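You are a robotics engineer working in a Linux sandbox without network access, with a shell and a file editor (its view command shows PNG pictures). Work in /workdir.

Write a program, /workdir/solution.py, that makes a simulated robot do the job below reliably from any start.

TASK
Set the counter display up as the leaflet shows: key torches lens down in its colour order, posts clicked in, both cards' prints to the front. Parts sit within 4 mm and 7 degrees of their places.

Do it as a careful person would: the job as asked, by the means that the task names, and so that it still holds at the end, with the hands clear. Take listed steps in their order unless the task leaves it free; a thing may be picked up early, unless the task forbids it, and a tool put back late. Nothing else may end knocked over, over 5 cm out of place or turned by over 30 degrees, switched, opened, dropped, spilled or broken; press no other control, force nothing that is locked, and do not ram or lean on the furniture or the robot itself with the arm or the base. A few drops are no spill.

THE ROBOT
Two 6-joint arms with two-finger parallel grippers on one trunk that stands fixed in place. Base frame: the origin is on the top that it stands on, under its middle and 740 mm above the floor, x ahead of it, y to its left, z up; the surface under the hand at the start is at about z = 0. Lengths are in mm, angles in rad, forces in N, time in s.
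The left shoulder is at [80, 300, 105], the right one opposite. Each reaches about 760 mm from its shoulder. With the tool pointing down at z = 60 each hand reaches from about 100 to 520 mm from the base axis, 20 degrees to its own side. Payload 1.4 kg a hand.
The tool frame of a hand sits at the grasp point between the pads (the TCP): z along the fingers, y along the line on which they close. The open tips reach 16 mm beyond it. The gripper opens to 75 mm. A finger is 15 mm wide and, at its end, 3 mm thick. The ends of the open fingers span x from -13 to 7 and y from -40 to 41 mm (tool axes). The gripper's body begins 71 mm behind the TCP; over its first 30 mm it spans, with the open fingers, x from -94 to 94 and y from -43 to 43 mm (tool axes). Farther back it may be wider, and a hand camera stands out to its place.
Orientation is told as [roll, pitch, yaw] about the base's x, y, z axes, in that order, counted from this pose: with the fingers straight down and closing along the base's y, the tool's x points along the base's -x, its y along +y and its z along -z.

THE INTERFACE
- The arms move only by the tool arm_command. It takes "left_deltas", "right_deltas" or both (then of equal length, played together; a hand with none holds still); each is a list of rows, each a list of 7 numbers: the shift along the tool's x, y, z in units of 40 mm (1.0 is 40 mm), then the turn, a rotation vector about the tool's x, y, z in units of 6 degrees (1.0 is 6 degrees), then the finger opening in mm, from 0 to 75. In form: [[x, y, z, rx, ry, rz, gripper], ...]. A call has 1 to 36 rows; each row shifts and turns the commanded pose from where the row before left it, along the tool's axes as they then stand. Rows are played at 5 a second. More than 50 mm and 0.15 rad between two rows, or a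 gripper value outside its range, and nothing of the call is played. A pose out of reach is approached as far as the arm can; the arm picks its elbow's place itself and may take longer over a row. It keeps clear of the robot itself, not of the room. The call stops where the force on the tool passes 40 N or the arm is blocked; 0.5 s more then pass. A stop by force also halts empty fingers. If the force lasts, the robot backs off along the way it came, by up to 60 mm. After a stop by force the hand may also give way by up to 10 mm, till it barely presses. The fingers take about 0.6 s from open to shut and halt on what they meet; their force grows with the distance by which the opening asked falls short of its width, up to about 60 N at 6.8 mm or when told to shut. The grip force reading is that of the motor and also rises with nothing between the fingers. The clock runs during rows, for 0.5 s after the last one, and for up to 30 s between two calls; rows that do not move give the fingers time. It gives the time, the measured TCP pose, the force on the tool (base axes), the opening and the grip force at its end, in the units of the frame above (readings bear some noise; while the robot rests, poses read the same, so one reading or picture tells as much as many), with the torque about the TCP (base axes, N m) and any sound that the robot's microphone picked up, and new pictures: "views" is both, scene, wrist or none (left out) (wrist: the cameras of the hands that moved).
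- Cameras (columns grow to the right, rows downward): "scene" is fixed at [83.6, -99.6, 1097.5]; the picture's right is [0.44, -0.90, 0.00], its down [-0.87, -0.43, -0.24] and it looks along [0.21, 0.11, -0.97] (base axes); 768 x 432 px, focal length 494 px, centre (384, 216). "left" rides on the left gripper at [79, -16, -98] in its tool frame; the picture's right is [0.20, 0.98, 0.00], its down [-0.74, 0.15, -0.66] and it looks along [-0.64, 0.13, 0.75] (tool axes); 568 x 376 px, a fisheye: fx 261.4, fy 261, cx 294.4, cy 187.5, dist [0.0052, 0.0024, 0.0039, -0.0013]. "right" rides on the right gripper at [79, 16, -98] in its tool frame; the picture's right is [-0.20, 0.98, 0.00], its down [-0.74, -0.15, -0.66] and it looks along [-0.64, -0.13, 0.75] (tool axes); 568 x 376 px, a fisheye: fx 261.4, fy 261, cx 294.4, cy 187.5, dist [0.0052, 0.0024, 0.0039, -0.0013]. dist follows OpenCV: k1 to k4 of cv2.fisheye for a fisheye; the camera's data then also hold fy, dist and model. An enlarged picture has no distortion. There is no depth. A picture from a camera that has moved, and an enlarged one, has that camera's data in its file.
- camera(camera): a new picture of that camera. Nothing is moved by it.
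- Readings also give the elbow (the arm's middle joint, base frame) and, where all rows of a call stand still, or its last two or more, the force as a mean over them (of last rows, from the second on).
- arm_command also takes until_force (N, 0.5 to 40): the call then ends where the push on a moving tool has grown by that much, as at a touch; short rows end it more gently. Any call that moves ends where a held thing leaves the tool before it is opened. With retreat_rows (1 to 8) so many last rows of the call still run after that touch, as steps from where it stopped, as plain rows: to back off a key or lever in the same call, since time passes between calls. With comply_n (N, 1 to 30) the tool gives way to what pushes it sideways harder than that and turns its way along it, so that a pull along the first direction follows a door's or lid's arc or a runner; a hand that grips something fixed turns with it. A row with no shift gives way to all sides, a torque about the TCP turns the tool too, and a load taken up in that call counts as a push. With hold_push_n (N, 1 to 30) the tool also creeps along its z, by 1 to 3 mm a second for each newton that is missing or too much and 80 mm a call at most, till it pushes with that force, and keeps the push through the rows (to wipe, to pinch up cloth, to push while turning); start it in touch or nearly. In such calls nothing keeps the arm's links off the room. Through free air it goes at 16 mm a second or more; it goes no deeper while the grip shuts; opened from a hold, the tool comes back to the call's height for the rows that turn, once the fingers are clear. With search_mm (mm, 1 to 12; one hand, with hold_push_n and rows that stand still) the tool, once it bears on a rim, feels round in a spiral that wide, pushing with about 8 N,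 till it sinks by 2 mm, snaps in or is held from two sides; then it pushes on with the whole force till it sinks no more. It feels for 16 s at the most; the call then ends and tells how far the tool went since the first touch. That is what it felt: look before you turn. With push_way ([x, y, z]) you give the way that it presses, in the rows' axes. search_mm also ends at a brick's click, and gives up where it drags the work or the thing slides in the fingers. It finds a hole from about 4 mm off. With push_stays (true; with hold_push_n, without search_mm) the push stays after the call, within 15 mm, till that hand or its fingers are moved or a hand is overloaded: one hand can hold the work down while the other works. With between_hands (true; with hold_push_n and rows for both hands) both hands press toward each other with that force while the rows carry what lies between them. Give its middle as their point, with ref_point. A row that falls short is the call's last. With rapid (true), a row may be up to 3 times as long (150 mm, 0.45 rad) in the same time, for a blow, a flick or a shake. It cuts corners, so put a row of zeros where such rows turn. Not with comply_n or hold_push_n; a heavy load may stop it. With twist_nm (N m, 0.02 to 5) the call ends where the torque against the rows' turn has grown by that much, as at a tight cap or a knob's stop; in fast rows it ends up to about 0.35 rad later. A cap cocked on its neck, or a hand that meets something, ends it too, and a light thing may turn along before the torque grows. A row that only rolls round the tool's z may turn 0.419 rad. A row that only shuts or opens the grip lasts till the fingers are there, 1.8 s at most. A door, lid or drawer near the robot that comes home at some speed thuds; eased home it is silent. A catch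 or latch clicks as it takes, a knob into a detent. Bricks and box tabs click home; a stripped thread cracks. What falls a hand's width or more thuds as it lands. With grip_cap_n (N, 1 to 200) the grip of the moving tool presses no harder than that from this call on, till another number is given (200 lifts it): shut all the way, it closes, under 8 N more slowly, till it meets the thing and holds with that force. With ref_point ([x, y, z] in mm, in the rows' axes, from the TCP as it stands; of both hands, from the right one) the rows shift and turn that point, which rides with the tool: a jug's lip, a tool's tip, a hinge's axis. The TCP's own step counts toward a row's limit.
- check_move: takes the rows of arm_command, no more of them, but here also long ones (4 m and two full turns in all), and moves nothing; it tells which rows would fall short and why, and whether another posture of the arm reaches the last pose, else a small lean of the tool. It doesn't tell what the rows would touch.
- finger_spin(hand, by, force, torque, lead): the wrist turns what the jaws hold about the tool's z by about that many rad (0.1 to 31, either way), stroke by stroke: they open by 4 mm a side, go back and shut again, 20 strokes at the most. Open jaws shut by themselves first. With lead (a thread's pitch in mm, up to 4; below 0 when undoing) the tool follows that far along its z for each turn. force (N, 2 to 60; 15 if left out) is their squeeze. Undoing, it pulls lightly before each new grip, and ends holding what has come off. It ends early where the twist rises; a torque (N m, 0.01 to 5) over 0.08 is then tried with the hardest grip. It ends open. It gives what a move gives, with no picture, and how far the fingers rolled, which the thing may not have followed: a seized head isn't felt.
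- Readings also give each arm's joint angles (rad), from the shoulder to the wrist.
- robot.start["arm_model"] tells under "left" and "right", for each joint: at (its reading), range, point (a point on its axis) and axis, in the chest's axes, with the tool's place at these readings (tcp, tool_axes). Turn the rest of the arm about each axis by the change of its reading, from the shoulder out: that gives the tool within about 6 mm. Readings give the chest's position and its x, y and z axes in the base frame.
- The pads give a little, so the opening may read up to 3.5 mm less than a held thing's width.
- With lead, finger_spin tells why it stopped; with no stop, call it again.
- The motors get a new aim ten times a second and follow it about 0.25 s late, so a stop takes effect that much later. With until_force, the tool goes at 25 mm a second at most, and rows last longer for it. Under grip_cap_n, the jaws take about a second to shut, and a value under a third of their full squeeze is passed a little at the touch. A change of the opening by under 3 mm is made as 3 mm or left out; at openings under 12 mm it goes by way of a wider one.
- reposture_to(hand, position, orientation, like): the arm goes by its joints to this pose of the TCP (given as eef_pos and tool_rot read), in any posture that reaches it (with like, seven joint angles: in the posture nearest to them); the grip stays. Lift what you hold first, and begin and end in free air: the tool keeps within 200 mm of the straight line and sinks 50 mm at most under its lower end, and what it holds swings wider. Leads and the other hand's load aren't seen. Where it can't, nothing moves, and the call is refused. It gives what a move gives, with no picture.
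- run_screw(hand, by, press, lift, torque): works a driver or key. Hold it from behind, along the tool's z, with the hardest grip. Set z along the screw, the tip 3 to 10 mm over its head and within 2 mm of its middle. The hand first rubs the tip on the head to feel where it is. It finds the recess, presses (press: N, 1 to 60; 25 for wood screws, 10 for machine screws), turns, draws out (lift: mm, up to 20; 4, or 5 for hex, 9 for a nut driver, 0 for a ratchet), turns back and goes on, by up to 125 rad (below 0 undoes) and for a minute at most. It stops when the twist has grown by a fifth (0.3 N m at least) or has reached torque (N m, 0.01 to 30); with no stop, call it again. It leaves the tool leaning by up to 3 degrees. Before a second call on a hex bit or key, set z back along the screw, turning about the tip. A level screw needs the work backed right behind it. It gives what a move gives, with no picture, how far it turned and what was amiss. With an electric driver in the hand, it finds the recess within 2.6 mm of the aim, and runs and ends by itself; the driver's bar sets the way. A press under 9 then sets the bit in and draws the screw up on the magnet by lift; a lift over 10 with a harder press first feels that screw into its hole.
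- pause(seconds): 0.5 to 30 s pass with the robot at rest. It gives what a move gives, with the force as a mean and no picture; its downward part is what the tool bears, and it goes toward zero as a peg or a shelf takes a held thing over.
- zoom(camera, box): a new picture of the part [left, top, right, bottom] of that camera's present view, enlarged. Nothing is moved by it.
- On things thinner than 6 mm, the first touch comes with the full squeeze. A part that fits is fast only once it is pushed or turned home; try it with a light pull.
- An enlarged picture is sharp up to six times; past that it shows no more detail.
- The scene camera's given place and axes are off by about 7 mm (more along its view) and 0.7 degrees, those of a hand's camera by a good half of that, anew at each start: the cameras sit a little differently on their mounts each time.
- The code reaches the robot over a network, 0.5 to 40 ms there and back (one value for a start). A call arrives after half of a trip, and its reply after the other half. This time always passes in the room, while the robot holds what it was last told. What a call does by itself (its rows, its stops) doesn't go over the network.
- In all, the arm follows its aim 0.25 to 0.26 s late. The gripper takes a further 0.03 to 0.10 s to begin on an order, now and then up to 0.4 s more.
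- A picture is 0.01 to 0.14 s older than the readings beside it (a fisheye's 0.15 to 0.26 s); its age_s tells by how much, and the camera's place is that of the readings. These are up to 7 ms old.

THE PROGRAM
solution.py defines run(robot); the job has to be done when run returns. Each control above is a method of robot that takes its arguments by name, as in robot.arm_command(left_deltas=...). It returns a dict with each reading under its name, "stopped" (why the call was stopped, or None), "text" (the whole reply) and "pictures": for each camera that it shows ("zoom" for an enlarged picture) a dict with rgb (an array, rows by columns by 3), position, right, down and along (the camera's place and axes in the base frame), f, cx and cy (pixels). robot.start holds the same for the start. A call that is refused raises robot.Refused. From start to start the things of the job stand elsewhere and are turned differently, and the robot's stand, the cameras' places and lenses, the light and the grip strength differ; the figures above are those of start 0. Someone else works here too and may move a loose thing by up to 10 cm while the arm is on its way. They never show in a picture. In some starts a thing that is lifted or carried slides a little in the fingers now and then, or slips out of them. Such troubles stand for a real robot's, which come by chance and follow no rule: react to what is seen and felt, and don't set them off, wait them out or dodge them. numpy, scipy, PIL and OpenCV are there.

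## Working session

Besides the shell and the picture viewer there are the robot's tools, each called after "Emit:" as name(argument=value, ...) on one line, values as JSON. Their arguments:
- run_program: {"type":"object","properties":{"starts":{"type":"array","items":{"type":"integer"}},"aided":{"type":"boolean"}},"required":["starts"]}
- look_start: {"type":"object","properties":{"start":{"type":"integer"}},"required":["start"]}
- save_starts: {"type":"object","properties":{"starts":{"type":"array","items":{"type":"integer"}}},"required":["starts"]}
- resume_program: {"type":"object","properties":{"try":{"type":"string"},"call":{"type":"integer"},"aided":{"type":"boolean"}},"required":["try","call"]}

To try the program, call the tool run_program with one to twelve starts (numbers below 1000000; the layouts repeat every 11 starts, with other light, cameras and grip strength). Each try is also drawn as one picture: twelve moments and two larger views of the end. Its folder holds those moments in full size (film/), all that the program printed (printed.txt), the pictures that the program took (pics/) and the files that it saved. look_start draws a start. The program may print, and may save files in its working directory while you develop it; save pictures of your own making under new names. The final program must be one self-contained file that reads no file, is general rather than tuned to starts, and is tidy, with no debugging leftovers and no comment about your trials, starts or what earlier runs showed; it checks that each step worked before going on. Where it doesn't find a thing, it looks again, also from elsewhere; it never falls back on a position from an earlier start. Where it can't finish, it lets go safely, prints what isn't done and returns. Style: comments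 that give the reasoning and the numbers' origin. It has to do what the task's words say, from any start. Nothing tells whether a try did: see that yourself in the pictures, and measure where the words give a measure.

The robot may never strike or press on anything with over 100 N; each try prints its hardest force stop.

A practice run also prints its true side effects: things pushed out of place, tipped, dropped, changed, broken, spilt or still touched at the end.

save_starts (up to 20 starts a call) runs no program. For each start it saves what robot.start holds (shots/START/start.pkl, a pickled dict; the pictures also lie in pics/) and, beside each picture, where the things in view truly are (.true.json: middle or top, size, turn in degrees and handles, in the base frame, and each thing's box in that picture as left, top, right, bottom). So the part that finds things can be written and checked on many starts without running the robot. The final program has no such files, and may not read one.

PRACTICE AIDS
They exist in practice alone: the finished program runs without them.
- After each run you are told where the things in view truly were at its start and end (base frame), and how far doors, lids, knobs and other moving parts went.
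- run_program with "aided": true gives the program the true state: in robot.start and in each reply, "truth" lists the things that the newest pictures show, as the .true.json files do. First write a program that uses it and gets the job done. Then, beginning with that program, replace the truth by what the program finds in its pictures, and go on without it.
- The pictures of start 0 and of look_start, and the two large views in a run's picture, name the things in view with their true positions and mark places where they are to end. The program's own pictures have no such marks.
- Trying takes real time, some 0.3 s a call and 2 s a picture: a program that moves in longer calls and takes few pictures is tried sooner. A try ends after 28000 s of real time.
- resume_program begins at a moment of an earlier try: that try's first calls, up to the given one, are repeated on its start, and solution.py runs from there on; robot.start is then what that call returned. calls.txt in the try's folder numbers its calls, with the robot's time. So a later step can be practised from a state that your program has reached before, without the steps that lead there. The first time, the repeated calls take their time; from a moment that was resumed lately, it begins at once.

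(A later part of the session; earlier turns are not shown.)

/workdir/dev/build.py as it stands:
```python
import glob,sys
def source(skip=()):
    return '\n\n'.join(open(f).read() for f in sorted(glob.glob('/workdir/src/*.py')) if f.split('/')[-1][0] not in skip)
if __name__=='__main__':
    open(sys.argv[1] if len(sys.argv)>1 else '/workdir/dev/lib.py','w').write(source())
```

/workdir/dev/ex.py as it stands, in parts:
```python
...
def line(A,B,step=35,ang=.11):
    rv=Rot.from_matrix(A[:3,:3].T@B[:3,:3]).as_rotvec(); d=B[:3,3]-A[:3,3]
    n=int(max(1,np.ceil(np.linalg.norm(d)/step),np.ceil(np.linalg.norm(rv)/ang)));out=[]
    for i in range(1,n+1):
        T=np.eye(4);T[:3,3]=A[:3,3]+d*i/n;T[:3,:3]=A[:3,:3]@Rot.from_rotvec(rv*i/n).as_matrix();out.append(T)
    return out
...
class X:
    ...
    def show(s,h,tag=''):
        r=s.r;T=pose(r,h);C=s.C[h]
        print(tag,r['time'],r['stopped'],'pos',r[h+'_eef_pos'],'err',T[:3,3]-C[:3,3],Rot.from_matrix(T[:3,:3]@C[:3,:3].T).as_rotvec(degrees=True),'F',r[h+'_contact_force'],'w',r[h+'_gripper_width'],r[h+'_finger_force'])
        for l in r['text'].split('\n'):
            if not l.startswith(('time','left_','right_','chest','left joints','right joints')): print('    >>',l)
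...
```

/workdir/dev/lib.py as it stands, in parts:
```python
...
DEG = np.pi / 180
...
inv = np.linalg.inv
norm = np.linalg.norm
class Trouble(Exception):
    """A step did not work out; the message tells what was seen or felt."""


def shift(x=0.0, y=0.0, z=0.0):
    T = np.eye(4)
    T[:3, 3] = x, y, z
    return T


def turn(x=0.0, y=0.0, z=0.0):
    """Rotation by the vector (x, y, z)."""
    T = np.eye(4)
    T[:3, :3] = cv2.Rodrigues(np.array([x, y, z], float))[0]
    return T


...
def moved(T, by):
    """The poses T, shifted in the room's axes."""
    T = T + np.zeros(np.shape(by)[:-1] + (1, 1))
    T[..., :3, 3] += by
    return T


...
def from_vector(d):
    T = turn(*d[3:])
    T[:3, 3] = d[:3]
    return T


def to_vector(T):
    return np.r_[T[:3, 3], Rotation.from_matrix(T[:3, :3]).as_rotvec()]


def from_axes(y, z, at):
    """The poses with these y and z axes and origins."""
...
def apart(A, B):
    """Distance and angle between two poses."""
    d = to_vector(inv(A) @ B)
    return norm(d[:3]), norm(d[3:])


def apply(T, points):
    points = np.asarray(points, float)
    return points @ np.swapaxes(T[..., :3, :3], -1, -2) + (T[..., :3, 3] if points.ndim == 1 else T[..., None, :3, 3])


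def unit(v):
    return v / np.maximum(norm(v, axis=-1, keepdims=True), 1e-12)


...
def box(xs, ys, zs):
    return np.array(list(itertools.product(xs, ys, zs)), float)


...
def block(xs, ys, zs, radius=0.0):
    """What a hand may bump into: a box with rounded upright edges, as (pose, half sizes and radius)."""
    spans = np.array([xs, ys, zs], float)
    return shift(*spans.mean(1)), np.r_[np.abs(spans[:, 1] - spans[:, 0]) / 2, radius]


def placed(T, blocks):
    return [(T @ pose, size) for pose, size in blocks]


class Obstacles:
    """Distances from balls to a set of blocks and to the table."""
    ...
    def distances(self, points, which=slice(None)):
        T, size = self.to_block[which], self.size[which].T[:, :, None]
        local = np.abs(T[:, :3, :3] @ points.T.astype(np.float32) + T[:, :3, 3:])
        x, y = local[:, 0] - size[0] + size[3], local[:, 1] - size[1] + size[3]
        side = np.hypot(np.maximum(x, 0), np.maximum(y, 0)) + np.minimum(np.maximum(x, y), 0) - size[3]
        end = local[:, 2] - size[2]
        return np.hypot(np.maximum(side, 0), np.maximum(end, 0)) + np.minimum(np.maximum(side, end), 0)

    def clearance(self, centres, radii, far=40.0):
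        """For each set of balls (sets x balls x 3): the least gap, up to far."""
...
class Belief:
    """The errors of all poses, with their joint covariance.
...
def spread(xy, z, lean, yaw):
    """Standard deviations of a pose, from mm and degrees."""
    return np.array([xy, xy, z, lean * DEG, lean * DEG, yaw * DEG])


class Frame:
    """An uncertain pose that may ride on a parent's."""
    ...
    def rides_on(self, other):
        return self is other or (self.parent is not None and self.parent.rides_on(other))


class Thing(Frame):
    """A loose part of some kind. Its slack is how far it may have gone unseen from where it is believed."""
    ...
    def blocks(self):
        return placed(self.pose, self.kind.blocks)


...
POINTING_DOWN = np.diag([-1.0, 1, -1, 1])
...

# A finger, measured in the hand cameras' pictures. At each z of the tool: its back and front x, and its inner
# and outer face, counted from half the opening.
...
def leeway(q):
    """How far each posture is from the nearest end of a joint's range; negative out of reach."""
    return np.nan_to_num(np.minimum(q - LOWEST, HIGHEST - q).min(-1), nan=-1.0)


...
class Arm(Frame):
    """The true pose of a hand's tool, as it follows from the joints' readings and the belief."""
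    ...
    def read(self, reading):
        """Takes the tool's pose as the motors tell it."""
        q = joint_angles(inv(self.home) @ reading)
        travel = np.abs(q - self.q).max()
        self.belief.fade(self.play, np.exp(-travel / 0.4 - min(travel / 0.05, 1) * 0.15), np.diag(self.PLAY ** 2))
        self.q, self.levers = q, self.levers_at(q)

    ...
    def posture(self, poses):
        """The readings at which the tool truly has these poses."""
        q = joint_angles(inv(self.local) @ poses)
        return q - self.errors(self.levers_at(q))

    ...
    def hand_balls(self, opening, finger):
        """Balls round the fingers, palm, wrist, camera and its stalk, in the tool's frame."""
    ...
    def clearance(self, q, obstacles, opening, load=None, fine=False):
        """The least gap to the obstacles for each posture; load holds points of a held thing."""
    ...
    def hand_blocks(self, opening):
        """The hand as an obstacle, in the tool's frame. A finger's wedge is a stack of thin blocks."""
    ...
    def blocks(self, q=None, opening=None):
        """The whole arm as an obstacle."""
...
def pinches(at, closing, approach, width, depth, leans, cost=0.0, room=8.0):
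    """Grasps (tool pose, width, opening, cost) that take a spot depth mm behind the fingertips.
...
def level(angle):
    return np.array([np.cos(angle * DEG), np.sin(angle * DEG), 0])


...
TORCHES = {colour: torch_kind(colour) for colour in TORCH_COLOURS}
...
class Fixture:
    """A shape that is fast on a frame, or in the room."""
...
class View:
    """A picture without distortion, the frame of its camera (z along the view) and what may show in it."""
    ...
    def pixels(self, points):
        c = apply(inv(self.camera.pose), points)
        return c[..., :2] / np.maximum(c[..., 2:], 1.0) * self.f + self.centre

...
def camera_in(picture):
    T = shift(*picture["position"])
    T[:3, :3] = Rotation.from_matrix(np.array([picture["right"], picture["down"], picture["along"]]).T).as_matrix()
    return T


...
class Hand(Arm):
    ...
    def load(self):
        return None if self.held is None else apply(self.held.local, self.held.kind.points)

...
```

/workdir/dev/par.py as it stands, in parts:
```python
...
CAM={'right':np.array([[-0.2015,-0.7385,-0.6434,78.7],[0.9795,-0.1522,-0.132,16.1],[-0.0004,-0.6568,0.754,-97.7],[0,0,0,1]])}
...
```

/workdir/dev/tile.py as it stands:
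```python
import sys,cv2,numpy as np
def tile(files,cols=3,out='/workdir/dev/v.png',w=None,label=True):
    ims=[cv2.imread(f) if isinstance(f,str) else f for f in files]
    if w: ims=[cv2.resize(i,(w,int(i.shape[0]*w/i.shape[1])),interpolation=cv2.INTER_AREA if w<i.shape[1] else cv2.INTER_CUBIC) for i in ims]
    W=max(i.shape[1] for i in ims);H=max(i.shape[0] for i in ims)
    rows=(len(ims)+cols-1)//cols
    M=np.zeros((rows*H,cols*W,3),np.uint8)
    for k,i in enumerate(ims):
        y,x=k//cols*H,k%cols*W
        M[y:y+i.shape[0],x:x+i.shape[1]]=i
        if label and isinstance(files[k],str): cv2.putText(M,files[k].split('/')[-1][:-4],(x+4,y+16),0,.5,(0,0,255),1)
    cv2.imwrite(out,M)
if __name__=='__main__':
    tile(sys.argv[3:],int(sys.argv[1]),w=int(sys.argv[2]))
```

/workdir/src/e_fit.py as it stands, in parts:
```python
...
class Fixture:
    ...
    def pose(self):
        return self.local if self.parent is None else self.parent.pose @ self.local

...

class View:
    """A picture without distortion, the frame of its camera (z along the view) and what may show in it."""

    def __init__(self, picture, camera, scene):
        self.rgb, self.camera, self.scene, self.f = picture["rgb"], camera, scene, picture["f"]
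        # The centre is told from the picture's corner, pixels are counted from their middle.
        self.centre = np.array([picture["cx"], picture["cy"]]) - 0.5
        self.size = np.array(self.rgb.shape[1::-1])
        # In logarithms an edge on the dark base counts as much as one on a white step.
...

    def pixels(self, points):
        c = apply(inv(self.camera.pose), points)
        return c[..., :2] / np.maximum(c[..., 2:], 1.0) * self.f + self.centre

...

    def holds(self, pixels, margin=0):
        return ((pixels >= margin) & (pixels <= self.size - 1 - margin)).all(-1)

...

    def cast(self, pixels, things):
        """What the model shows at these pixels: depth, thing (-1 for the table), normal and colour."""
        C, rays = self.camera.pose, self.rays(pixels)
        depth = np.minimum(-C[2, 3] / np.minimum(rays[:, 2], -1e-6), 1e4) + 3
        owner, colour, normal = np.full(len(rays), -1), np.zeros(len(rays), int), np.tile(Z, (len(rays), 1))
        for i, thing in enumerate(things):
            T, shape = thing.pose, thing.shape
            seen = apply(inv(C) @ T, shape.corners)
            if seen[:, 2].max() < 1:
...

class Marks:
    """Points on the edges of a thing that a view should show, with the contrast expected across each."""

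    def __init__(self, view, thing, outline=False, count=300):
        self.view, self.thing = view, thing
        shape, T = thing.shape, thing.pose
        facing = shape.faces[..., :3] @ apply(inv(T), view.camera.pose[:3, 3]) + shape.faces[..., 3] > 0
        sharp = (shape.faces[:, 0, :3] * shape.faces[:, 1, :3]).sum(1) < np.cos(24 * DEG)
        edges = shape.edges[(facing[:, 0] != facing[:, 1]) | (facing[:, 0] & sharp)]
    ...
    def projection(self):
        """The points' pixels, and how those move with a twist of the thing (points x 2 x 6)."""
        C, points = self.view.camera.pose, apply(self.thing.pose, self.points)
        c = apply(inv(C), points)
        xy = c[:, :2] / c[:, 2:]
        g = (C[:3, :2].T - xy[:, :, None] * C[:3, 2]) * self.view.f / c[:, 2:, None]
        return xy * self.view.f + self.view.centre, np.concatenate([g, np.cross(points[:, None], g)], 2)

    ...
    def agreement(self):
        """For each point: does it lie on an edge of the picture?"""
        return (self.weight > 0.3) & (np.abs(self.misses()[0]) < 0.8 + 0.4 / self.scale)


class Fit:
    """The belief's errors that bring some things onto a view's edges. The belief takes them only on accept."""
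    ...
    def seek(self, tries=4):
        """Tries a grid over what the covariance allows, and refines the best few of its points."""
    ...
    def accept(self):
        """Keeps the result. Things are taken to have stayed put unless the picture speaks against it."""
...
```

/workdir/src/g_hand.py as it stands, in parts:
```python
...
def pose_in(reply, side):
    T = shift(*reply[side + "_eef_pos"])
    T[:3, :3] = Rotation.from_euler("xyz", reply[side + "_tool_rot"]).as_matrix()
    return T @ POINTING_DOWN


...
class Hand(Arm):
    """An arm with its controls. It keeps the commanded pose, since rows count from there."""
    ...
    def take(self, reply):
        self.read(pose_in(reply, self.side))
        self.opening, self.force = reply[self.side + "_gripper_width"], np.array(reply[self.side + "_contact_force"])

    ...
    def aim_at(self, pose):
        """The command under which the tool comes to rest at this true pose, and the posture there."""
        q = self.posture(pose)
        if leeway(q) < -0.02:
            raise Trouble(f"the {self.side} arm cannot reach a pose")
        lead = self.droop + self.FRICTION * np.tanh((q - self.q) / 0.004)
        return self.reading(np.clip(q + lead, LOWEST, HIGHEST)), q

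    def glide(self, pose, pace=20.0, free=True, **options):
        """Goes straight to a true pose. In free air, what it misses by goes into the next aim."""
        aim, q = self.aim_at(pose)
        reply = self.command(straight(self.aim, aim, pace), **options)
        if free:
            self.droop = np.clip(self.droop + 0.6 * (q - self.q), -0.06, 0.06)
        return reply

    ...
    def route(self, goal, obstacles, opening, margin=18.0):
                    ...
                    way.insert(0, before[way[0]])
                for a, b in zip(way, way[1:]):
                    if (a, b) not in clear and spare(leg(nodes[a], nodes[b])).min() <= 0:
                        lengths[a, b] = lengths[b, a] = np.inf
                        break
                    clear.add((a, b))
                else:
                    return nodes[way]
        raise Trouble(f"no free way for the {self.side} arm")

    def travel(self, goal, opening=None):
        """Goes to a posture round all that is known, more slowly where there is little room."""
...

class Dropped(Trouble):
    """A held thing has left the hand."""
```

```bash
cd /workdir/dev; cat > h1.py <<'E'
from lib import *
import par
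np.set_printoptions(precision=2,suppress=True,linewidth=200)
B=Belief();A={s:Arm(B,s,shift(60,y)) for s,y in(('left',300),('right',-300))}
for s,a in A.items(): a.camera=Frame(B,par.CAM[s],spread(4,4,.5,.5),a)
K=TORCHES['red'];L,R=A['left'],A['right']
rng=np.random.default_rng(0)
N=60000
H=np.tile(np.eye(4),(N,1,1));H[:,:3,:3]=Rotation.random(N,random_state=1).as_matrix();H[:,:3,3]=rng.uniform((180,-150,70),(450,150,200),(N,3))
pole=[block((-60,40),(-50,50),(0,1000),50)]
for lean1 in(0,12,24,36):
  g1=pinches((0,0,8),level(15+90),-level(15),24.8,7.5,(lean1,))
  g1=[g for g in g1 if g[0][2,0]<0][0][0]
  for lean2 in(15,25,35):
   for crank in(True,False):
    g2=[g for g in pinches((0,0,42),X,-Z,22,10,(lean2,)) if (g[0][1,0]<0)==crank][0][0]
    ob=Obstacles(placed(g1,L.hand_blocks(25)),-1e3);b=R.hand_balls(36,R.FINE)
    gap=ob.clearance(apply(g2,b[:,:3])[None],b[:,3])[0]
    ob=Obstacles(K.blocks,-1e3);b=L.hand_balls(25,R.FINE);own=ob.clearance(apply(g1,b[:,:3])[None],b[:,3])[0]
    q1,q2=L.posture(H@g1),R.posture(H@g2);lw=np.minimum(leeway(q1),leeway(q2))
    out='';n=0
    for i in np.argsort(-lw)[:40]:
        if lw[i]<.1: break
        ob=Obstacles(pole+L.blocks(q1[i],25)[20:],0);c=R.clearance(q2[i][None],ob,36)[0];c2=L.clearance(q1[i][None],Obstacles(pole),25)[0]
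        if min(c,c2)>20:
            out=f'{lw[i]:.2f} {c:.0f} {c2:.0f} at {H[i,:3,3].round()} tail {H[i,:3,2]} {q1[i]} {q2[i]}';break
    print(lean1,lean2,crank,'gap %.1f own %.1f'%(gap,own),(lw>.15).sum(),out)
E
time python3 h1.py
```

```text
0 15 True gap 0.3 own 0.0 426 0.59 40 40 at [207.   1. 163.] tail [-0.45 -0.45  0.77] [-0.82 -0.14  1.91  0.91 -0.83 -1.21] [ 1.31 -0.44  2.07  0.78 -0.09  1.18]
0 15 False gap 2.2 own 0.0 1795 1.04 40 40 at [411.  -5. 136.] tail [-0.27 -0.63  0.73] [-0.61  0.09  1.91  0.24 -0.5  -0.86] [ 0.5   0.    1.89  0.39  0.25 -0.78]
0 25 True gap 1.3 own 0.0 377 0.63 40 40 at [207.   1. 163.] tail [-0.45 -0.45  0.77] [-0.82 -0.14  1.91  0.91 -0.83 -1.21] [ 1.17 -0.5   2.12  0.73  0.18  1.28]
0 25 False gap 1.6 own 0.0 1889 0.96 40 40 at [449.  16. 115.] tail [ 0.03 -0.7   0.71] [-0.52  0.31  1.61  0.52 -0.48 -0.73] [ 0.43  0.28  1.66  0.42  0.44 -0.78]
0 35 True gap 1.3 own 0.0 302 0.63 40 40 at [207.   1. 163.] tail [-0.45 -0.45  0.77] [-0.82 -0.14  1.91  0.91 -0.83 -1.21] [ 1.02 -0.52  2.16  0.71  0.46  1.39]
0 35 False gap 1.4 own 0.0 1939 1.02 40 40 at [435.  16.  77.] tail [ 0.14 -0.61  0.78] [-0.51  0.26  1.88  0.2  -0.51 -0.55] [ 0.49  0.27  1.78  0.31  0.29 -0.73]
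12 15 True gap 1.6 own 0.0 316 0.57 40 40 at [231.  52.  95.] tail [-0.49 -0.56  0.67] [-0.6  -0.29  2.36  0.56 -0.92 -1.32] [ 1.28 -0.32  2.38  0.23 -0.05  1.42]
12 15 False gap 3.9 own 0.0 1595 0.92 40 40 at [442.  59. 161.] tail [-0.17 -0.88  0.44] [-0.51  0.07  1.77  0.5  -0.37 -1.02] [ 0.45  0.19  1.91 -0.1   0.62 -0.91]
12 25 True gap 2.7 own 0.0 266 0.55 40 40 at [231.  52.  95.] tail [-0.49 -0.56  0.67] [-0.6  -0.29  2.36  0.56 -0.92 -1.32] [ 1.15 -0.35  2.4   0.23  0.22  1.51]
12 25 False gap 3.9 own 0.0 1715 0.91 40 40 at [444. 119. 103.] tail [-0.05 -0.94  0.34] [-0.4   0.1   1.89  0.51 -0.34 -1.08] [ 0.57  0.42  2.03 -0.62  0.48 -1.14]
12 35 True gap 3.6 own 0.0 200 0.49 40 40 at [209. -79. 182.] tail [-0.73 -0.16  0.66] [-0.89 -0.    1.88  0.62 -1.04 -1.45] [ 1.36 -0.69  2.14  0.96 -0.2   1.21]
12 35 False gap 4.8 own 0.0 1788 1.01 40 40 at [442. 107. 168.] tail [ 0.08 -0.81  0.58] [-0.4  -0.07  1.94  0.35 -0.37 -0.77] [ 0.59  0.27  1.75 -0.05  0.41 -0.84]
24 15 True gap 6.6 own -0.0 230 0.50 40 40 at [196.  86. 173.] tail [-0.04 -0.77  0.64] [-0.49 -0.55  2.26  0.79 -1.   -0.79] [ 1.02 -0.28  2.07  0.52  0.64  1.56]
24 15 False gap 8.9 own -0.0 1344 0.91 40 40 at [442.  59. 161.] tail [-0.17 -0.88  0.44] [-0.42  0.04  1.9   0.31 -0.62 -1.03] [ 0.45  0.19  1.91 -0.1   0.62 -0.91]
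24 25 True gap 6.5 own -0.0 185 0.43 40 40 at [204.  31. 111.] tail [-0.48 -0.59  0.65] [-0.63 -0.28  2.38  0.49 -1.1  -1.23] [ 1.21 -0.53  2.47  0.28  0.19  1.41]
24 25 False gap 9.3 own -0.0 1466 0.91 40 40 at [444. 119. 103.] tail [-0.05 -0.94  0.34] [-0.3   0.07  2.    0.36 -0.59 -1.12] [ 0.57  0.42  2.03 -0.62  0.48 -1.14]
24 35 True gap 7.3 own -0.0 129 0.43 40 40 at [204.  31. 111.] tail [-0.48 -0.59  0.65] [-0.63 -0.28  2.38  0.49 -1.1  -1.23] [ 1.05 -0.52  2.48  0.28  0.49  1.5 ]
24 35 False gap 8.7 own -0.0 1573 0.88 40 40 at [ 359. -123.  122.] tail [ 0.14 -0.7   0.7 ] [-0.78  0.31  1.87 -0.15 -0.63 -0.22] [ 0.13 -0.18  2.07  0.62  0.51 -0.68]
36 15 True gap 10.0 own -0.0 162 0.44 40 40 at [208.  31. 157.] tail [ 0.07 -0.84  0.54] [-0.6  -0.36  2.34  0.31 -1.06 -0.37] [ 0.71 -0.39  2.28  0.5   1.02  1.62]
36 15 False gap 13.2 own -0.0 1061 0.74 40 40 at [435. 121. 108.] tail [-0.05 -0.98  0.21] [-0.29 -0.03  2.17  0.18 -0.65 -1.18] [ 0.52  0.52  2.   -0.79  0.74 -1.12]
36 25 True gap 9.7 own -0.0 119 0.41 40 40 at [207.   0. 193.] tail [-0.39 -0.79  0.48] [-0.76 -0.29  2.08  0.59 -0.96 -0.88] [ 0.88 -0.79  2.44  0.42  0.64  1.6 ]
36 25 False gap 13.3 own -0.0 1203 0.78 40 40 at [355.  75. 125.] tail [ 0.21 -0.91  0.36] [-0.42 -0.14  2.17  0.31 -0.7  -0.63] [ 0.51  0.17  2.1  -0.15  0.73 -1.18]
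36 35 True gap 10.2 own -0.0 79 0.35 40 40 at [182.  94. 111.] tail [-0.04 -0.88  0.47] [-0.43 -0.41  2.42  0.79 -1.12 -0.96] [ 0.86 -0.1   2.6  -0.6   1.17  1.21]
36 35 False gap 12.8 own -0.0 1340 0.85 40 40 at [ 359. -123.  122.] tail [ 0.14 -0.7   0.7 ] [-0.75  0.32  2.07 -0.63 -0.68 -0.08] [ 0.13 -0.18  2.07  0.62  0.51 -0.68]
real	0m5.921s
user	0m5.516s
sys	0m0.604s
```

```bash
cd /workdir/dev; df -h /workdir | tail -1; cat > r2.py <<'E'
from lib import *
import pickle
from tile import tile
ims=[]
for s in (2,4,9,1,5,8):
    d=pickle.load(open(f'../shots/{s}/start.pkl','rb'));p=d['pictures']['scene']
    v=View(p,Fixture(None,camera_in(p)),[])
    xs=np.arange(900,-300,-2.5);ys=np.arange(1100,-1100,-2.5)
    P=np.stack(np.broadcast_arrays(xs[:,None],ys[None],0.),-1)
    uv=v.pixels(P).astype(np.float32);im=cv2.remap(p['rgb'][:,:,::-1].copy(),uv[...,0],uv[...,1],cv2.INTER_LINEAR)
    for y in range(-1000,1001,200):
        u=int((1100-y)/2.5);cv2.line(im,(u,0),(u,999),(0,255,255),1);cv2.putText(im,str(y),(u+2,12),0,.4,(0,0,255))
    for x in range(-200,801,200):
        u=int((900-x)/2.5);cv2.line(im,(0,u),(999,u),(0,255,255),1);cv2.putText(im,str(x),(2,u-2),0,.4,(0,0,255))
    cv2.putText(im,'L%d'%s,(60,50),0,1,(0,0,255),2);ims.append(im)
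tile(ims,2)
E
python3 r2.py
```

```text
/dev/vda        252G  1.7G   80G   3% /
```

View /workdir/dev/v.png

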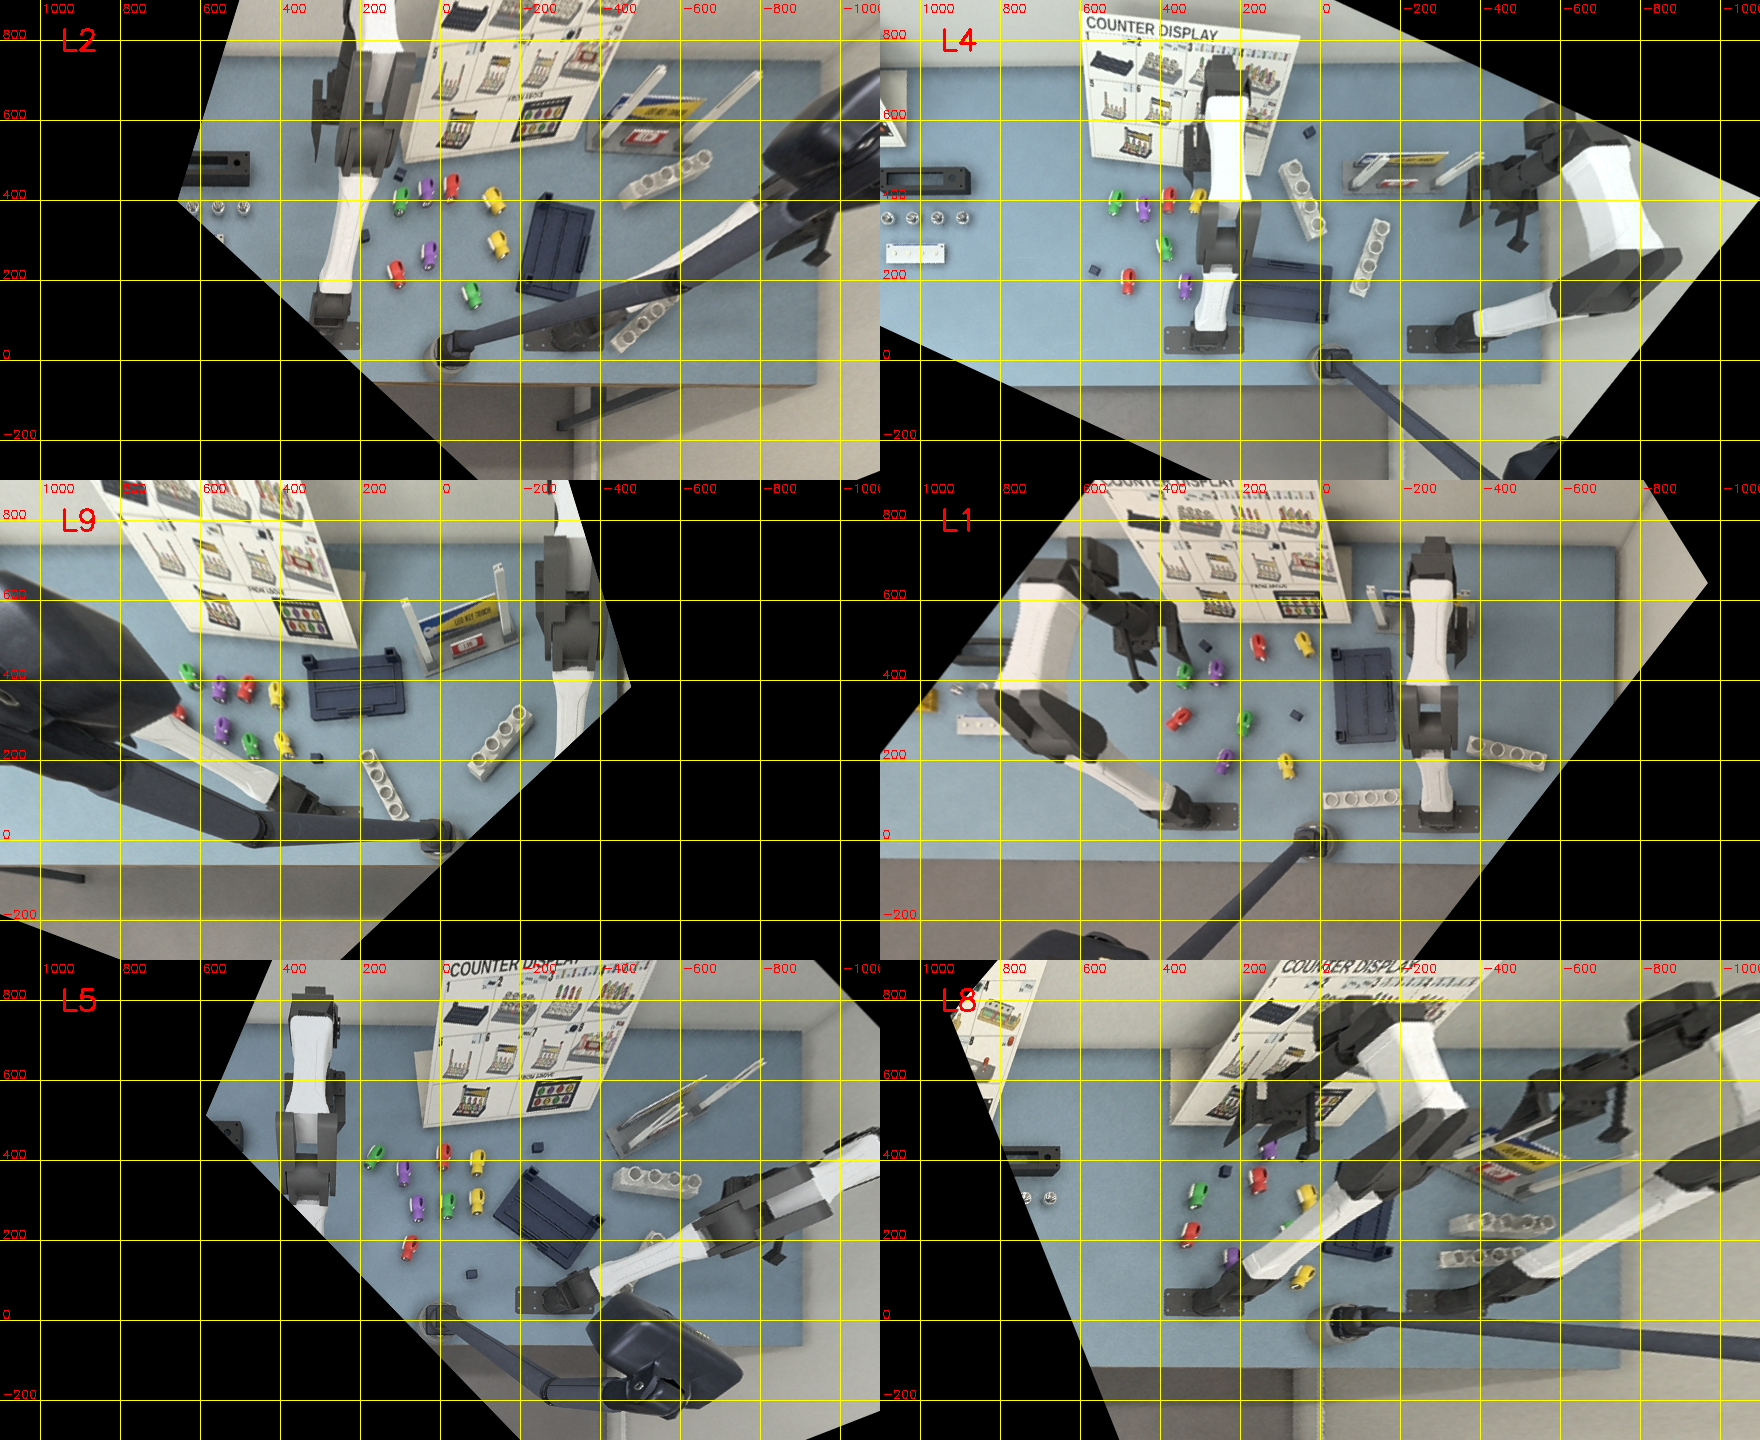

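```bash
cd /workdir; python3 - <<'E'
s=open('src/e_fit.py').read()
a=s.index('class View:');b=s.index('    def pixels(self')
s=s[:a]+'''class Eye:
    """A pinhole camera: its frame (z along the view), its focal length and centre in pixels."""

    def __init__(self, camera, f, centre):
        self.camera, self.f, self.centre = camera, f, centre

'''+s[b:]
a=s.index('    def holds(self');b=s.index('    def cast(self')
mid=s[a:b];s=s[:a]+s[b:]
a=s.index('class Marks:')
s=s[:a]+'''class View(Eye):
    """An enlarged picture, which has no distortion, and all that may show in it."""

    def __init__(self, picture, camera, scene):
        # The centre is told from the picture's corner, pixels are counted from their middle.
        super().__init__(camera, picture["f"], np.array([picture["cx"], picture["cy"]]) - 0.5)
        self.rgb, self.scene = picture["rgb"], scene
        self.size = np.array(self.rgb.shape[1::-1])
        # In logarithms an edge on the dark base counts as much as one on a white step.
        self.log = np.log(cv2.GaussianBlur(self.rgb.astype(np.float32), (0, 0), 0.7) + 12)

'''+mid+'\n'+s[a:]
open('src/e_fit.py','w').write(s)
E
cat > src/h_cell.py <<'E'
# ----------------------------------------------------------------------------
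# The work place: what stands where, and looking at it
# ----------------------------------------------------------------------------
# How far a thing may have gone unseen: on the table, in a seat, and in the fingers (the tool's axes).
NUDGED = spread(4, 0.02, 0.02, 4)
LIFTED = spread(0.7, 3, 1.5, 1)
SLID = np.array([3, 0.5, 3, 1.5 * DEG, 5 * DEG, 1.5 * DEG])
GOOD_MATCH = 0.55


class Cell:
    def __init__(self, robot):
        self.robot, self.belief, self.random = robot, Belief(), np.random.default_rng(0)
        self.hands = {side: Hand(self, side, robot.start) for side in ("left", "right")}
        self.left, self.right = self.hands.values()
        self.lenses = robot.start["pictures"]
        self.scene_camera = Frame(self.belief, camera_in(self.lenses["scene"]), spread(7, 12, 0.7, 0.7))
        for side, hand in self.hands.items():
            hand.camera = Frame(self.belief, inv(hand.aim) @ camera_in(self.lenses[side]), spread(4, 4, 0.5, 0.5), hand)
        self.things, self.surveyed = [], False
        # The room's side wall can be as near as 180 mm to the right arm, but the hand starts clear of it.
        self.side_wall = min(-440, self.right.pose[1, 3] - 120)

    def add(self, kind):
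        self.things.append(Thing(self.belief, kind))
        return self.things[-1]

    def call(self, control, **arguments):
        reply = getattr(self.robot, control)(**arguments)
        for hand in self.hands.values():
            hand.take(reply)
        return reply

    def other(self, hand):
        return self.left if hand is self.right else self.right

    def fixed_blocks(self):
        """The camera's pole between the arms, the arms' feet, and the walls (the back one 680 mm off or more)."""
        blocks = [block((-60, 45), (-50, 50), (0, 1000), 50), block((680, 900), (-1500, 1500), (0, 1500)),
                  block((-500, 900), (self.side_wall - 200, self.side_wall), (0, 1500))]
        for hand in self.hands.values():
            blocks += placed(hand.local, [block((-38, 38), (-102, 102), (0, 8))])
        if not self.surveyed:
            # Till they are found, the rack's posts and the leaflet may stand anywhere in these two zones.
            blocks += [block((300, 700), (-900, 900), (0, 165)), block((500, 700), (-900, 900), (0, 330))]
        return blocks

    def thing_blocks(self, without=()):
        return [b for thing in self.things if thing.found and not any(thing.rides_on(w) for w in without)
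                for b in thing.blocks()]

    def obstacles(self, hand, transit=False):
        """All that a hand may meet. On its way it keeps over the height of a lying part, which may have moved."""
        heavy = hand.held is not None and hand.held.kind.squeeze > 50
        return Obstacles(self.fixed_blocks() + self.thing_blocks([hand]) + self.other(hand).blocks(),
                         35 if transit and not heavy else 0)

    def bodies(self):
        return [thing for thing in self.things if thing.found] + self.left.bodies() + self.right.bodies()

    def view(self, hand, points):
        """An enlarged picture of these points from a hand's camera, or with None from the scene camera."""
        camera, name = (hand.camera, hand.side) if hand else (self.scene_camera, "scene")
        lens, c = self.lenses[name], apply(inv(camera.pose), points)
        size = np.array(lens["rgb"].shape[1::-1])
        off_axis = np.arctan2(norm(c[:, :2], axis=1), c[:, 2])
        # The fisheye's radius is its angle to within 1 %. Beyond 50 degrees a flat picture is stretched too much.
        radius = np.minimum(off_axis, 50 * DEG) if hand else np.tan(np.minimum(off_axis, 60 * DEG))
        uv = unit(c[:, :2]) * radius[:, None] * lens["f"] + [lens["cx"], lens["cy"]]
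        low, high = uv.min(0).clip(0, size), uv.max(0).clip(0, size)
        half = np.maximum((high - low) / 2 + 6, 32)
        middle = (low + high) / 2
        corners = np.r_[(middle - half).clip(0, size - 40), (middle + half).clip(40, size)]
        picture = self.robot.zoom(camera=name, box=[int(v) for v in corners])["pictures"]["zoom"]
        if hand:
            # The picture tells where the camera was read, and so where the arm had crept to by then.
            hand.read(camera_in(picture) @ inv(camera.home))
        return View(picture, camera, self.bodies())

    def wide_view(self, hand):
        return self.view(hand, apply(hand.camera.pose, box((-1, 1), (-1, 1), [1.6])))

    def calibrate(self, hand):
        """Finds how the camera truly sits on the hand, from the hand's own fingers."""
        reading = pose_in(self.call("pause", seconds=0.5), hand.side)
        picture = self.robot.zoom(camera=hand.side, box=[150, 100, 430, 376])["pictures"]["zoom"]
        hand.camera.home = inv(reading) @ camera_in(picture)
        view = View(picture, hand.camera, hand.bodies())
        fit = Fit(view, view.scene[:2], self.belief.P).seek()
        if fit.match > GOOD_MATCH:
            fit.accept()
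        return fit.match > GOOD_MATCH

    def follow(self, view, things, slack=1.0):
        """Corrects the belief about things that keep together by a view. Tells whether they are there."""
        P = self.belief.P.copy()
        for thing in things:
            P[thing.part, thing.part] += slack ** 2 * thing.slack
        fit = Fit(view, things, P).seek()
        if fit.match < GOOD_MATCH or fit.surprise > 40:
            return False
        fit.accept()
        return True

    def viewpoints(self, hand, points, weights, distances, toward=None):
        """Free postures that show many of the points, the best first, each with its worth and what it shows."""
        n, random = 4000, self.random
        along = unit(random.normal(size=(n, 3)) * (1.0 if toward is None else 0.35) + (-0.8 * Z if toward is None else toward))
        eyes = points[random.choice(len(points), n, p=weights / weights.sum())] - along * random.uniform(*distances, (n, 1))
        cameras = from_axes(unit(np.cross(along, random.normal(size=(n, 3)))), along, eyes)
        # The fingers fill the picture's lower part, so the camera aims 10 degrees beyond the points.
        cameras = cameras @ turn(x=-10 * DEG)
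        q = hand.posture(cameras @ inv(hand.camera.local))
        keep = leeway(q) > 0.08
        q, cameras, along = q[keep], cameras[keep], along[keep]
        seen = apply(inv(cameras), points)
        inside = (np.abs(seen[..., :2]).max(2) < 0.6 * seen[..., 2]) & (norm(seen, axis=2) < 1.5 * distances[1])
        liking = 1 - 0.08 * norm(q - hand.q, axis=1) - (0 if toward is None else 0.8 * (1 - along @ toward))
        best = np.argsort(-(inside @ weights) * liking)[:150]
        if len(best):
            best = best[hand.clearance(q[best], self.obstacles(hand, True), hand.opening, hand.load()) > 25][:25]
        scene = [thing for thing in self.things if thing.found and not thing.rides_on(hand)] + self.other(hand).bodies()
        result = []
        for k in best:
            tool = cameras[k] @ inv(hand.camera.local)
            eye = Eye(Fixture(None, cameras[k]), 300, 0)
            own = [Fixture(body.shape, tool @ body.local) for body in hand.bodies()[:3]]
            shows = inside[k] & (eye.cast(eye.pixels(points), scene + own)[0] > seen[k, :, 2] - 30)
            result.append((shows @ weights * liking[k], q[k], shows))
        return sorted(result, key=lambda r: -r[0])

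    def move_to_see(self, hands, points, weights, distances, toward=None):
        """Takes one of the hands to where its camera shows the points. Returns it and which points show."""
        options = [(*option, hand) for hand in hands for option in self.viewpoints(hand, points, weights, distances, toward)[:3]]
        for worth, q, shows, hand in sorted(options, key=lambda option: -option[0]):
            if worth > 0:
                try:
                    hand.travel(q)
                    return hand, shows
                except NoWay:
                    continue
        raise NoWay("no free place to look from")

    def rise(self, hand):
        """From the start straight up over the posts' height; the wrist gets that high only when it leans."""
        T = hand.pose
        heading = turn(z=hand.q[0])
        hand.glide(shift(*T[:2, 3], 210) @ heading @ turn(y=-20 * DEG) @ POINTING_DOWN)
E
python3 - <<'E'
s=open('/workdir/src/g_hand.py').read()
s=s[:s.index('\n\nclass Dropped')]
s=s.replace('raise Trouble(f"no free way','raise NoWay(f"no free way').replace('raise Trouble(f"the {self.side} arm cannot reach','raise NoWay(f"the {self.side} arm cannot reach')
open('/workdir/src/g_hand.py','w').write(s)
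s=open('/workdir/src/a_geom.py').read()
s=s.replace('''felt."""
''','''felt."""


class NoWay(Trouble):
    """No free and reachable motion was found; nothing has moved."""


class Dropped(Trouble):
    """A held thing has left the hand."""
''')
open('/workdir/src/a_geom.py','w').write(s)
E
cat > dev/hooks.py <<'E'
"""dev-only instrumentation, appended to the sources in practice runs"""
import builtins,pickle,time,sys,os,traceback
np.set_printoptions(precision=2,suppress=True,linewidth=220)
class Dev:
    n=0;calls=0;t=0;log=None;t0=time.time();truth=None;view=None;cell=None
def note(*a):
    if Dev.log is None: Dev.log=open('log.txt','w')
    Dev.log.write('[%d c%d %.0fs cpu%.0f] '%(Dev.n,Dev.calls,time.time()-Dev.t0,time.process_time())+' '.join(str(v) for v in a)+'\n');Dev.log.flush()
def brief(T): return '(%.1f %.1f %.1f | %s)'%(*T[:3,3],' '.join('%.1f'%v for v in Rotation.from_matrix(T[:3,:3]).as_euler('xyz',degrees=True)))
class Wrapped:
    def __init__(s,robot): s.r=robot;s.start=robot.start;s.Refused=robot.Refused;Dev.truth=robot.start.get('truth')
    def __getattr__(s,name):
        def f(**k):
            Dev.calls+=1;r=getattr(s.r,name)(**k);Dev.truth=r.get('truth') or Dev.truth
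            if name=='zoom': Dev.picture=r['pictures']['zoom'];Dev.cam=k['camera']
            else:
                Dev.reply={a:b for a,b in r.items() if a not in('pictures','truth')}
                extra=[l for l in r['text'].split('\n') if not l.startswith(('time','left_','right_','chest','left joints','right joints'))]
                if extra or r['stopped']: note('  >>',name,r['stopped'],extra)
            return r
        return f
def overlay(view,marks,x=None):
    b=view.camera.belief;x0=b.x
    if x is not None: b.x=x
    im=getattr(view,'im',None)
    if im is None: im=np.clip(view.rgb[:,:,::-1]*1.15,0,255).astype(np.uint8)
    for m in marks:
        for p,o in zip(m.projection()[0],m.agreement()): cv2.circle(im,tuple(np.round(p*16).astype(int).clip(-99999,99999)),14,(0,255,0) if o else (0,0,255),-1,cv2.LINE_AA,4)
    b.x=x0;view.im=im;return im
_vi=View.__init__
def _view_init(s,*a):
    _vi(s,*a);Dev.n+=1;s.n=Dev.n;Dev.view=s
View.__init__=_view_init
def snapshot(name=None):
    c=Dev.cell;os.makedirs('snap',exist_ok=True)
    d=dict(x=c.belief.x,P=c.belief.P.astype(np.float64),picture={k:v for k,v in Dev.picture.items() if k!='rgb'},png=cv2.imencode('.png',Dev.picture['rgb'])[1],cam=Dev.cam,truth=Dev.truth,
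      things=[(t.name,t.found,t.home,t.slack,None if t.parent is None else (t.parent.side if isinstance(t.parent,Arm) else c.things.index(t.parent))) for t in c.things],
      hands={k:(h.q,h.levers,h.opening,h.camera.home,h.aim,None if h.held is None else c.things.index(h.held)) for k,h in c.hands.items()},scene=c.scene_camera.home,wall=c.side_wall)
    pickle.dump(d,open('snap/%s.pkl'%(name or '%03d'%Dev.n),'wb'))
_cv=Cell.view
def _cell_view(s,*a,**k):
    v=_cv(s,*a,**k);Dev.cell=s;snapshot();return v
Cell.view=_cell_view
_seek=Fit.seek
def _fit_seek(s,*a,**k):
    r=_seek(s,*a,**k)
    if not getattr(Dev,'quiet',False):
        os.makedirs('look',exist_ok=True);im=overlay(s.view,s.marks,s.x);cv2.imwrite('look/%03d.jpg'%s.view.n,im)
        b=s.belief;before=[inv(s.view.camera.pose)@t.pose for t in s.things];x0=b.x;b.x=s.x;after=[inv(s.view.camera.pose)@t.pose for t in s.things];b.x=x0
        note('  fit',Dev.cam,[getattr(t,'name','finger') for t in s.things],'match %.2f surprise %.0f n %d'%(s.match,s.surprise,sum(map(len,s.marks))),'moved',' '.join('%.1f/%.1f'%(apart(p,q)[0],apart(p,q)[1]/DEG) for p,q in zip(before,after)))
    return r
Fit.seek=_fit_seek
E
cat > dev/mk.py <<'E'
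"""python3 dev/mk.py [experiment.py]: writes solution.py = sources + hooks + experiment"""
import sys;sys.path.insert(0,'/workdir/dev')
from build import source
s=source();open('/workdir/dev/lib.py','w').write(s)
h=open('/workdir/dev/hooks.py').read()
open('/workdir/dev/libh.py','w').write(s+'\n\n'+h)
open('/workdir/solution.py','w').write(s+'\n\n'+h+'\n\n'+open(sys.argv[1]).read())
E
cat > dev/x_survey.py <<'E'
def run(robot):
    c=Cell(Wrapped(robot));Dev.cell=c
    for h in c.hands.values():
        c.rise(h);h0=h.camera.home.copy();note('cal',c.calibrate(h),to_vector(inv(h0)@h.camera.home),brief(h.camera.local))
    pts=box(np.arange(50,620,50),np.arange(-650,700,50),[10]);w=np.ones(len(pts))
    for i in range(12):
        h,shows=c.move_to_see([c.left,c.right],pts,w,(280,400));w[shows]*=.1
        r=h.reading(h.q);c.wide_view(h);note(h.side,h.q,shows.sum(),(w==1).sum(),'creep',to_vector(inv(r)@h.reading(h.q))*[1,1,1,1e3,1e3,1e3],'droop',h.droop*1e3,Dev.picture['f'])
    for p in pts[[30,40,45,200,210]]: c.view(None,p+box((-150,150),(-150,150),[0]))
E
python3 dev/mk.py dev/x_survey.py
cat > dev/fake.py <<'E'
"""a kinematic stand-in for the robot, to catch plain bugs offline (pictures are blank)"""
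import pickle,numpy as np
from scipy.spatial.transform import Rotation
class Fake:
    class Refused(Exception): pass
    def __init__(s,k,L):
        s.L=L;s.start=pickle.load(open(f'/workdir/shots/{k}/start.pkl','rb'));s.T={h:L.pose_in(s.start,h) for h in('left','right')};s.g={h:75 for h in s.T}
        s.cam={h:np.linalg.inv(s.T[h])@L.camera_in(s.start['pictures'][h]) for h in s.T};s.rows=0
    def reply(s):
        r=dict(stopped=None,text='time: 0')
        for h,T in s.T.items():
            r[h+'_eef_pos']=T[:3,3].tolist();r[h+'_tool_rot']=Rotation.from_matrix((T@s.L.POINTING_DOWN)[:3,:3]).as_euler('xyz').tolist();r[h+'_gripper_width']=s.g[h];r[h+'_contact_force']=[0,0,0]
        return r
    def arm_command(s,**k):
        for h in s.T:
            for r in k.get(h+'_deltas',[]):
                d=np.array(r[:6])*[40,40,40,*[6*s.L.DEG]*3];assert np.linalg.norm(d[:3])<=50 and np.linalg.norm(d[3:])<=.15,d
                s.T[h]=s.T[h]@s.L.from_vector(d);s.g[h]=r[6];s.rows+=1
        return s.reply()
    def pause(s,**k): return s.reply()
    def zoom(s,camera,box):
        C=s.T[camera]@s.cam[camera] if camera!='scene' else s.L.camera_in(s.start['pictures']['scene'])
        return dict(stopped=None,text='',pictures={'zoom':dict(rgb=np.zeros((568,568,3),np.uint8),f=400,cx=284,cy=284,position=C[:3,3],right=C[:3,0],down=C[:3,1],along=C[:3,2])})
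E
mkdir -p tmp; cd tmp; time python3 -c "
import sys;sys.path[:0]=['/workdir','/workdir/dev']
import solution,fake
f=fake.Fake(0,solution);solution.run(f);print(f.rows)"; cat log.txt
```

```text
198
[1 c3 0s cpu1]   fit left ['finger', 'finger'] match 0.00 surprise 0 n 826 moved 0.0/0.0 0.0/0.0
[1 c3 0s cpu1] cal False [ 0. -0. -0. -0.  0. -0.] (78.6 -16.1 -98.3 | -41.1 -0.1 78.2)
[2 c6 1s cpu2]   fit right ['finger', 'finger'] match 0.00 surprise 0 n 825 moved 0.0/0.0 0.0/0.0
[2 c6 1s cpu2] cal False [ 0. -0.  0. -0.  0. -0.] (77.8 16.4 -97.6 | -41.1 -0.0 101.6)
[3 c8 1s cpu2] right [ 0.86  0.03  1.59  1.35  0.53 -0.29] 69 255 creep [ 0.  0. -0.  0.  0.  0.] droop [-1.4  -2.45  1.4  -2.8  -3.15  3.15] 400
[4 c10 1s cpu2] right [ 0.52  0.08  1.37  1.41 -0.09 -1.43] 51 204 creep [ 0. -0.  0.  0.  0. -0.] droop [ 1.4  -2.45  1.4  -2.8   3.15  3.15] 400
[5 c12 10s cpu11] left [ 0.83 -0.53  2.15  1.15 -0.38 -0.53] 55 155 creep [ 0. -0. -0.  0.  0.  0.] droop [-1.4   2.45 -1.4   2.8   3.15  3.15] 400
[6 c14 20s cpu22] left [-0.52 -0.05  1.82  1.39 -0.84  0.11] 68 118 creep [-0. -0. -0.  0. -0. -0.] droop [ 1.4  -2.45  1.4   2.8   3.15 -3.15] 400
[7 c16 21s cpu22] right [-0.19 -0.65  2.19  1.39 -0.15 -0.07] 56 82 creep [ 0. -0.  0.  0.  0. -0.] droop [ 1.4   2.45 -1.4   2.8  -3.15 -3.15] 400
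[8 c18 21s cpu22] left [ 1.19 -0.31  1.87  1.37 -0.26 -0.94] 48 65 creep [ 0. -0. -0.  0.  0. -0.] droop [-1.4  -2.45 -1.4  -2.8  -3.15  3.15] 400
[9 c20 21s cpu22] left [ 0.72 -0.41  2.47  1.31 -0.9  -0.03] 53 51 creep [ 0. -0. -0. -0.  0.  0.] droop [ 1.4   2.45 -1.4   2.8   3.15 -3.15] 400
[10 c22 21s cpu22] left [ 0.47 -0.74  2.37  1.42  0.73 -1.1 ] 27 38 creep [ 0. -0.  0. -0.  0.  0.] droop [ 1.4   2.45 -1.4  -2.8  -3.15  3.15] 400
[11 c24 21s cpu22] left [-1.19  0.65  1.04  0.87 -0.63  0.72] 49 28 creep [ 0. -0. -0. -0.  0. -0.] droop [ 1.4  -2.45  1.4   1.15  3.15 -3.15] 400
[12 c26 21s cpu22] left [-1.31  0.3   1.27  1.36 -0.27  1.93] 36 23 creep [ 0. -0. -0.  0.  0.  0.] droop [ 1.4   2.45 -1.4  -2.8  -3.15 -3.15] 400
[13 c28 21s cpu23] right [ 0.5  -0.45  2.05  1.37 -0.67  0.9 ] 57 20 creep [0. 0. 0. 0. 0. 0.] droop [-1.4  -2.45  1.4   2.8   3.15 -3.15] 400
[14 c30 21s cpu23] left [ 0.7   0.07  1.63  1.02 -0.62  1.65] 39 20 creep [-0.  0. -0.  0.  0.  0.] droop [-1.4  -2.45 -1.4   2.8   3.15  3.15] 400
real	0m22.346s
user	0m22.612s
sys	0m0.165s
```

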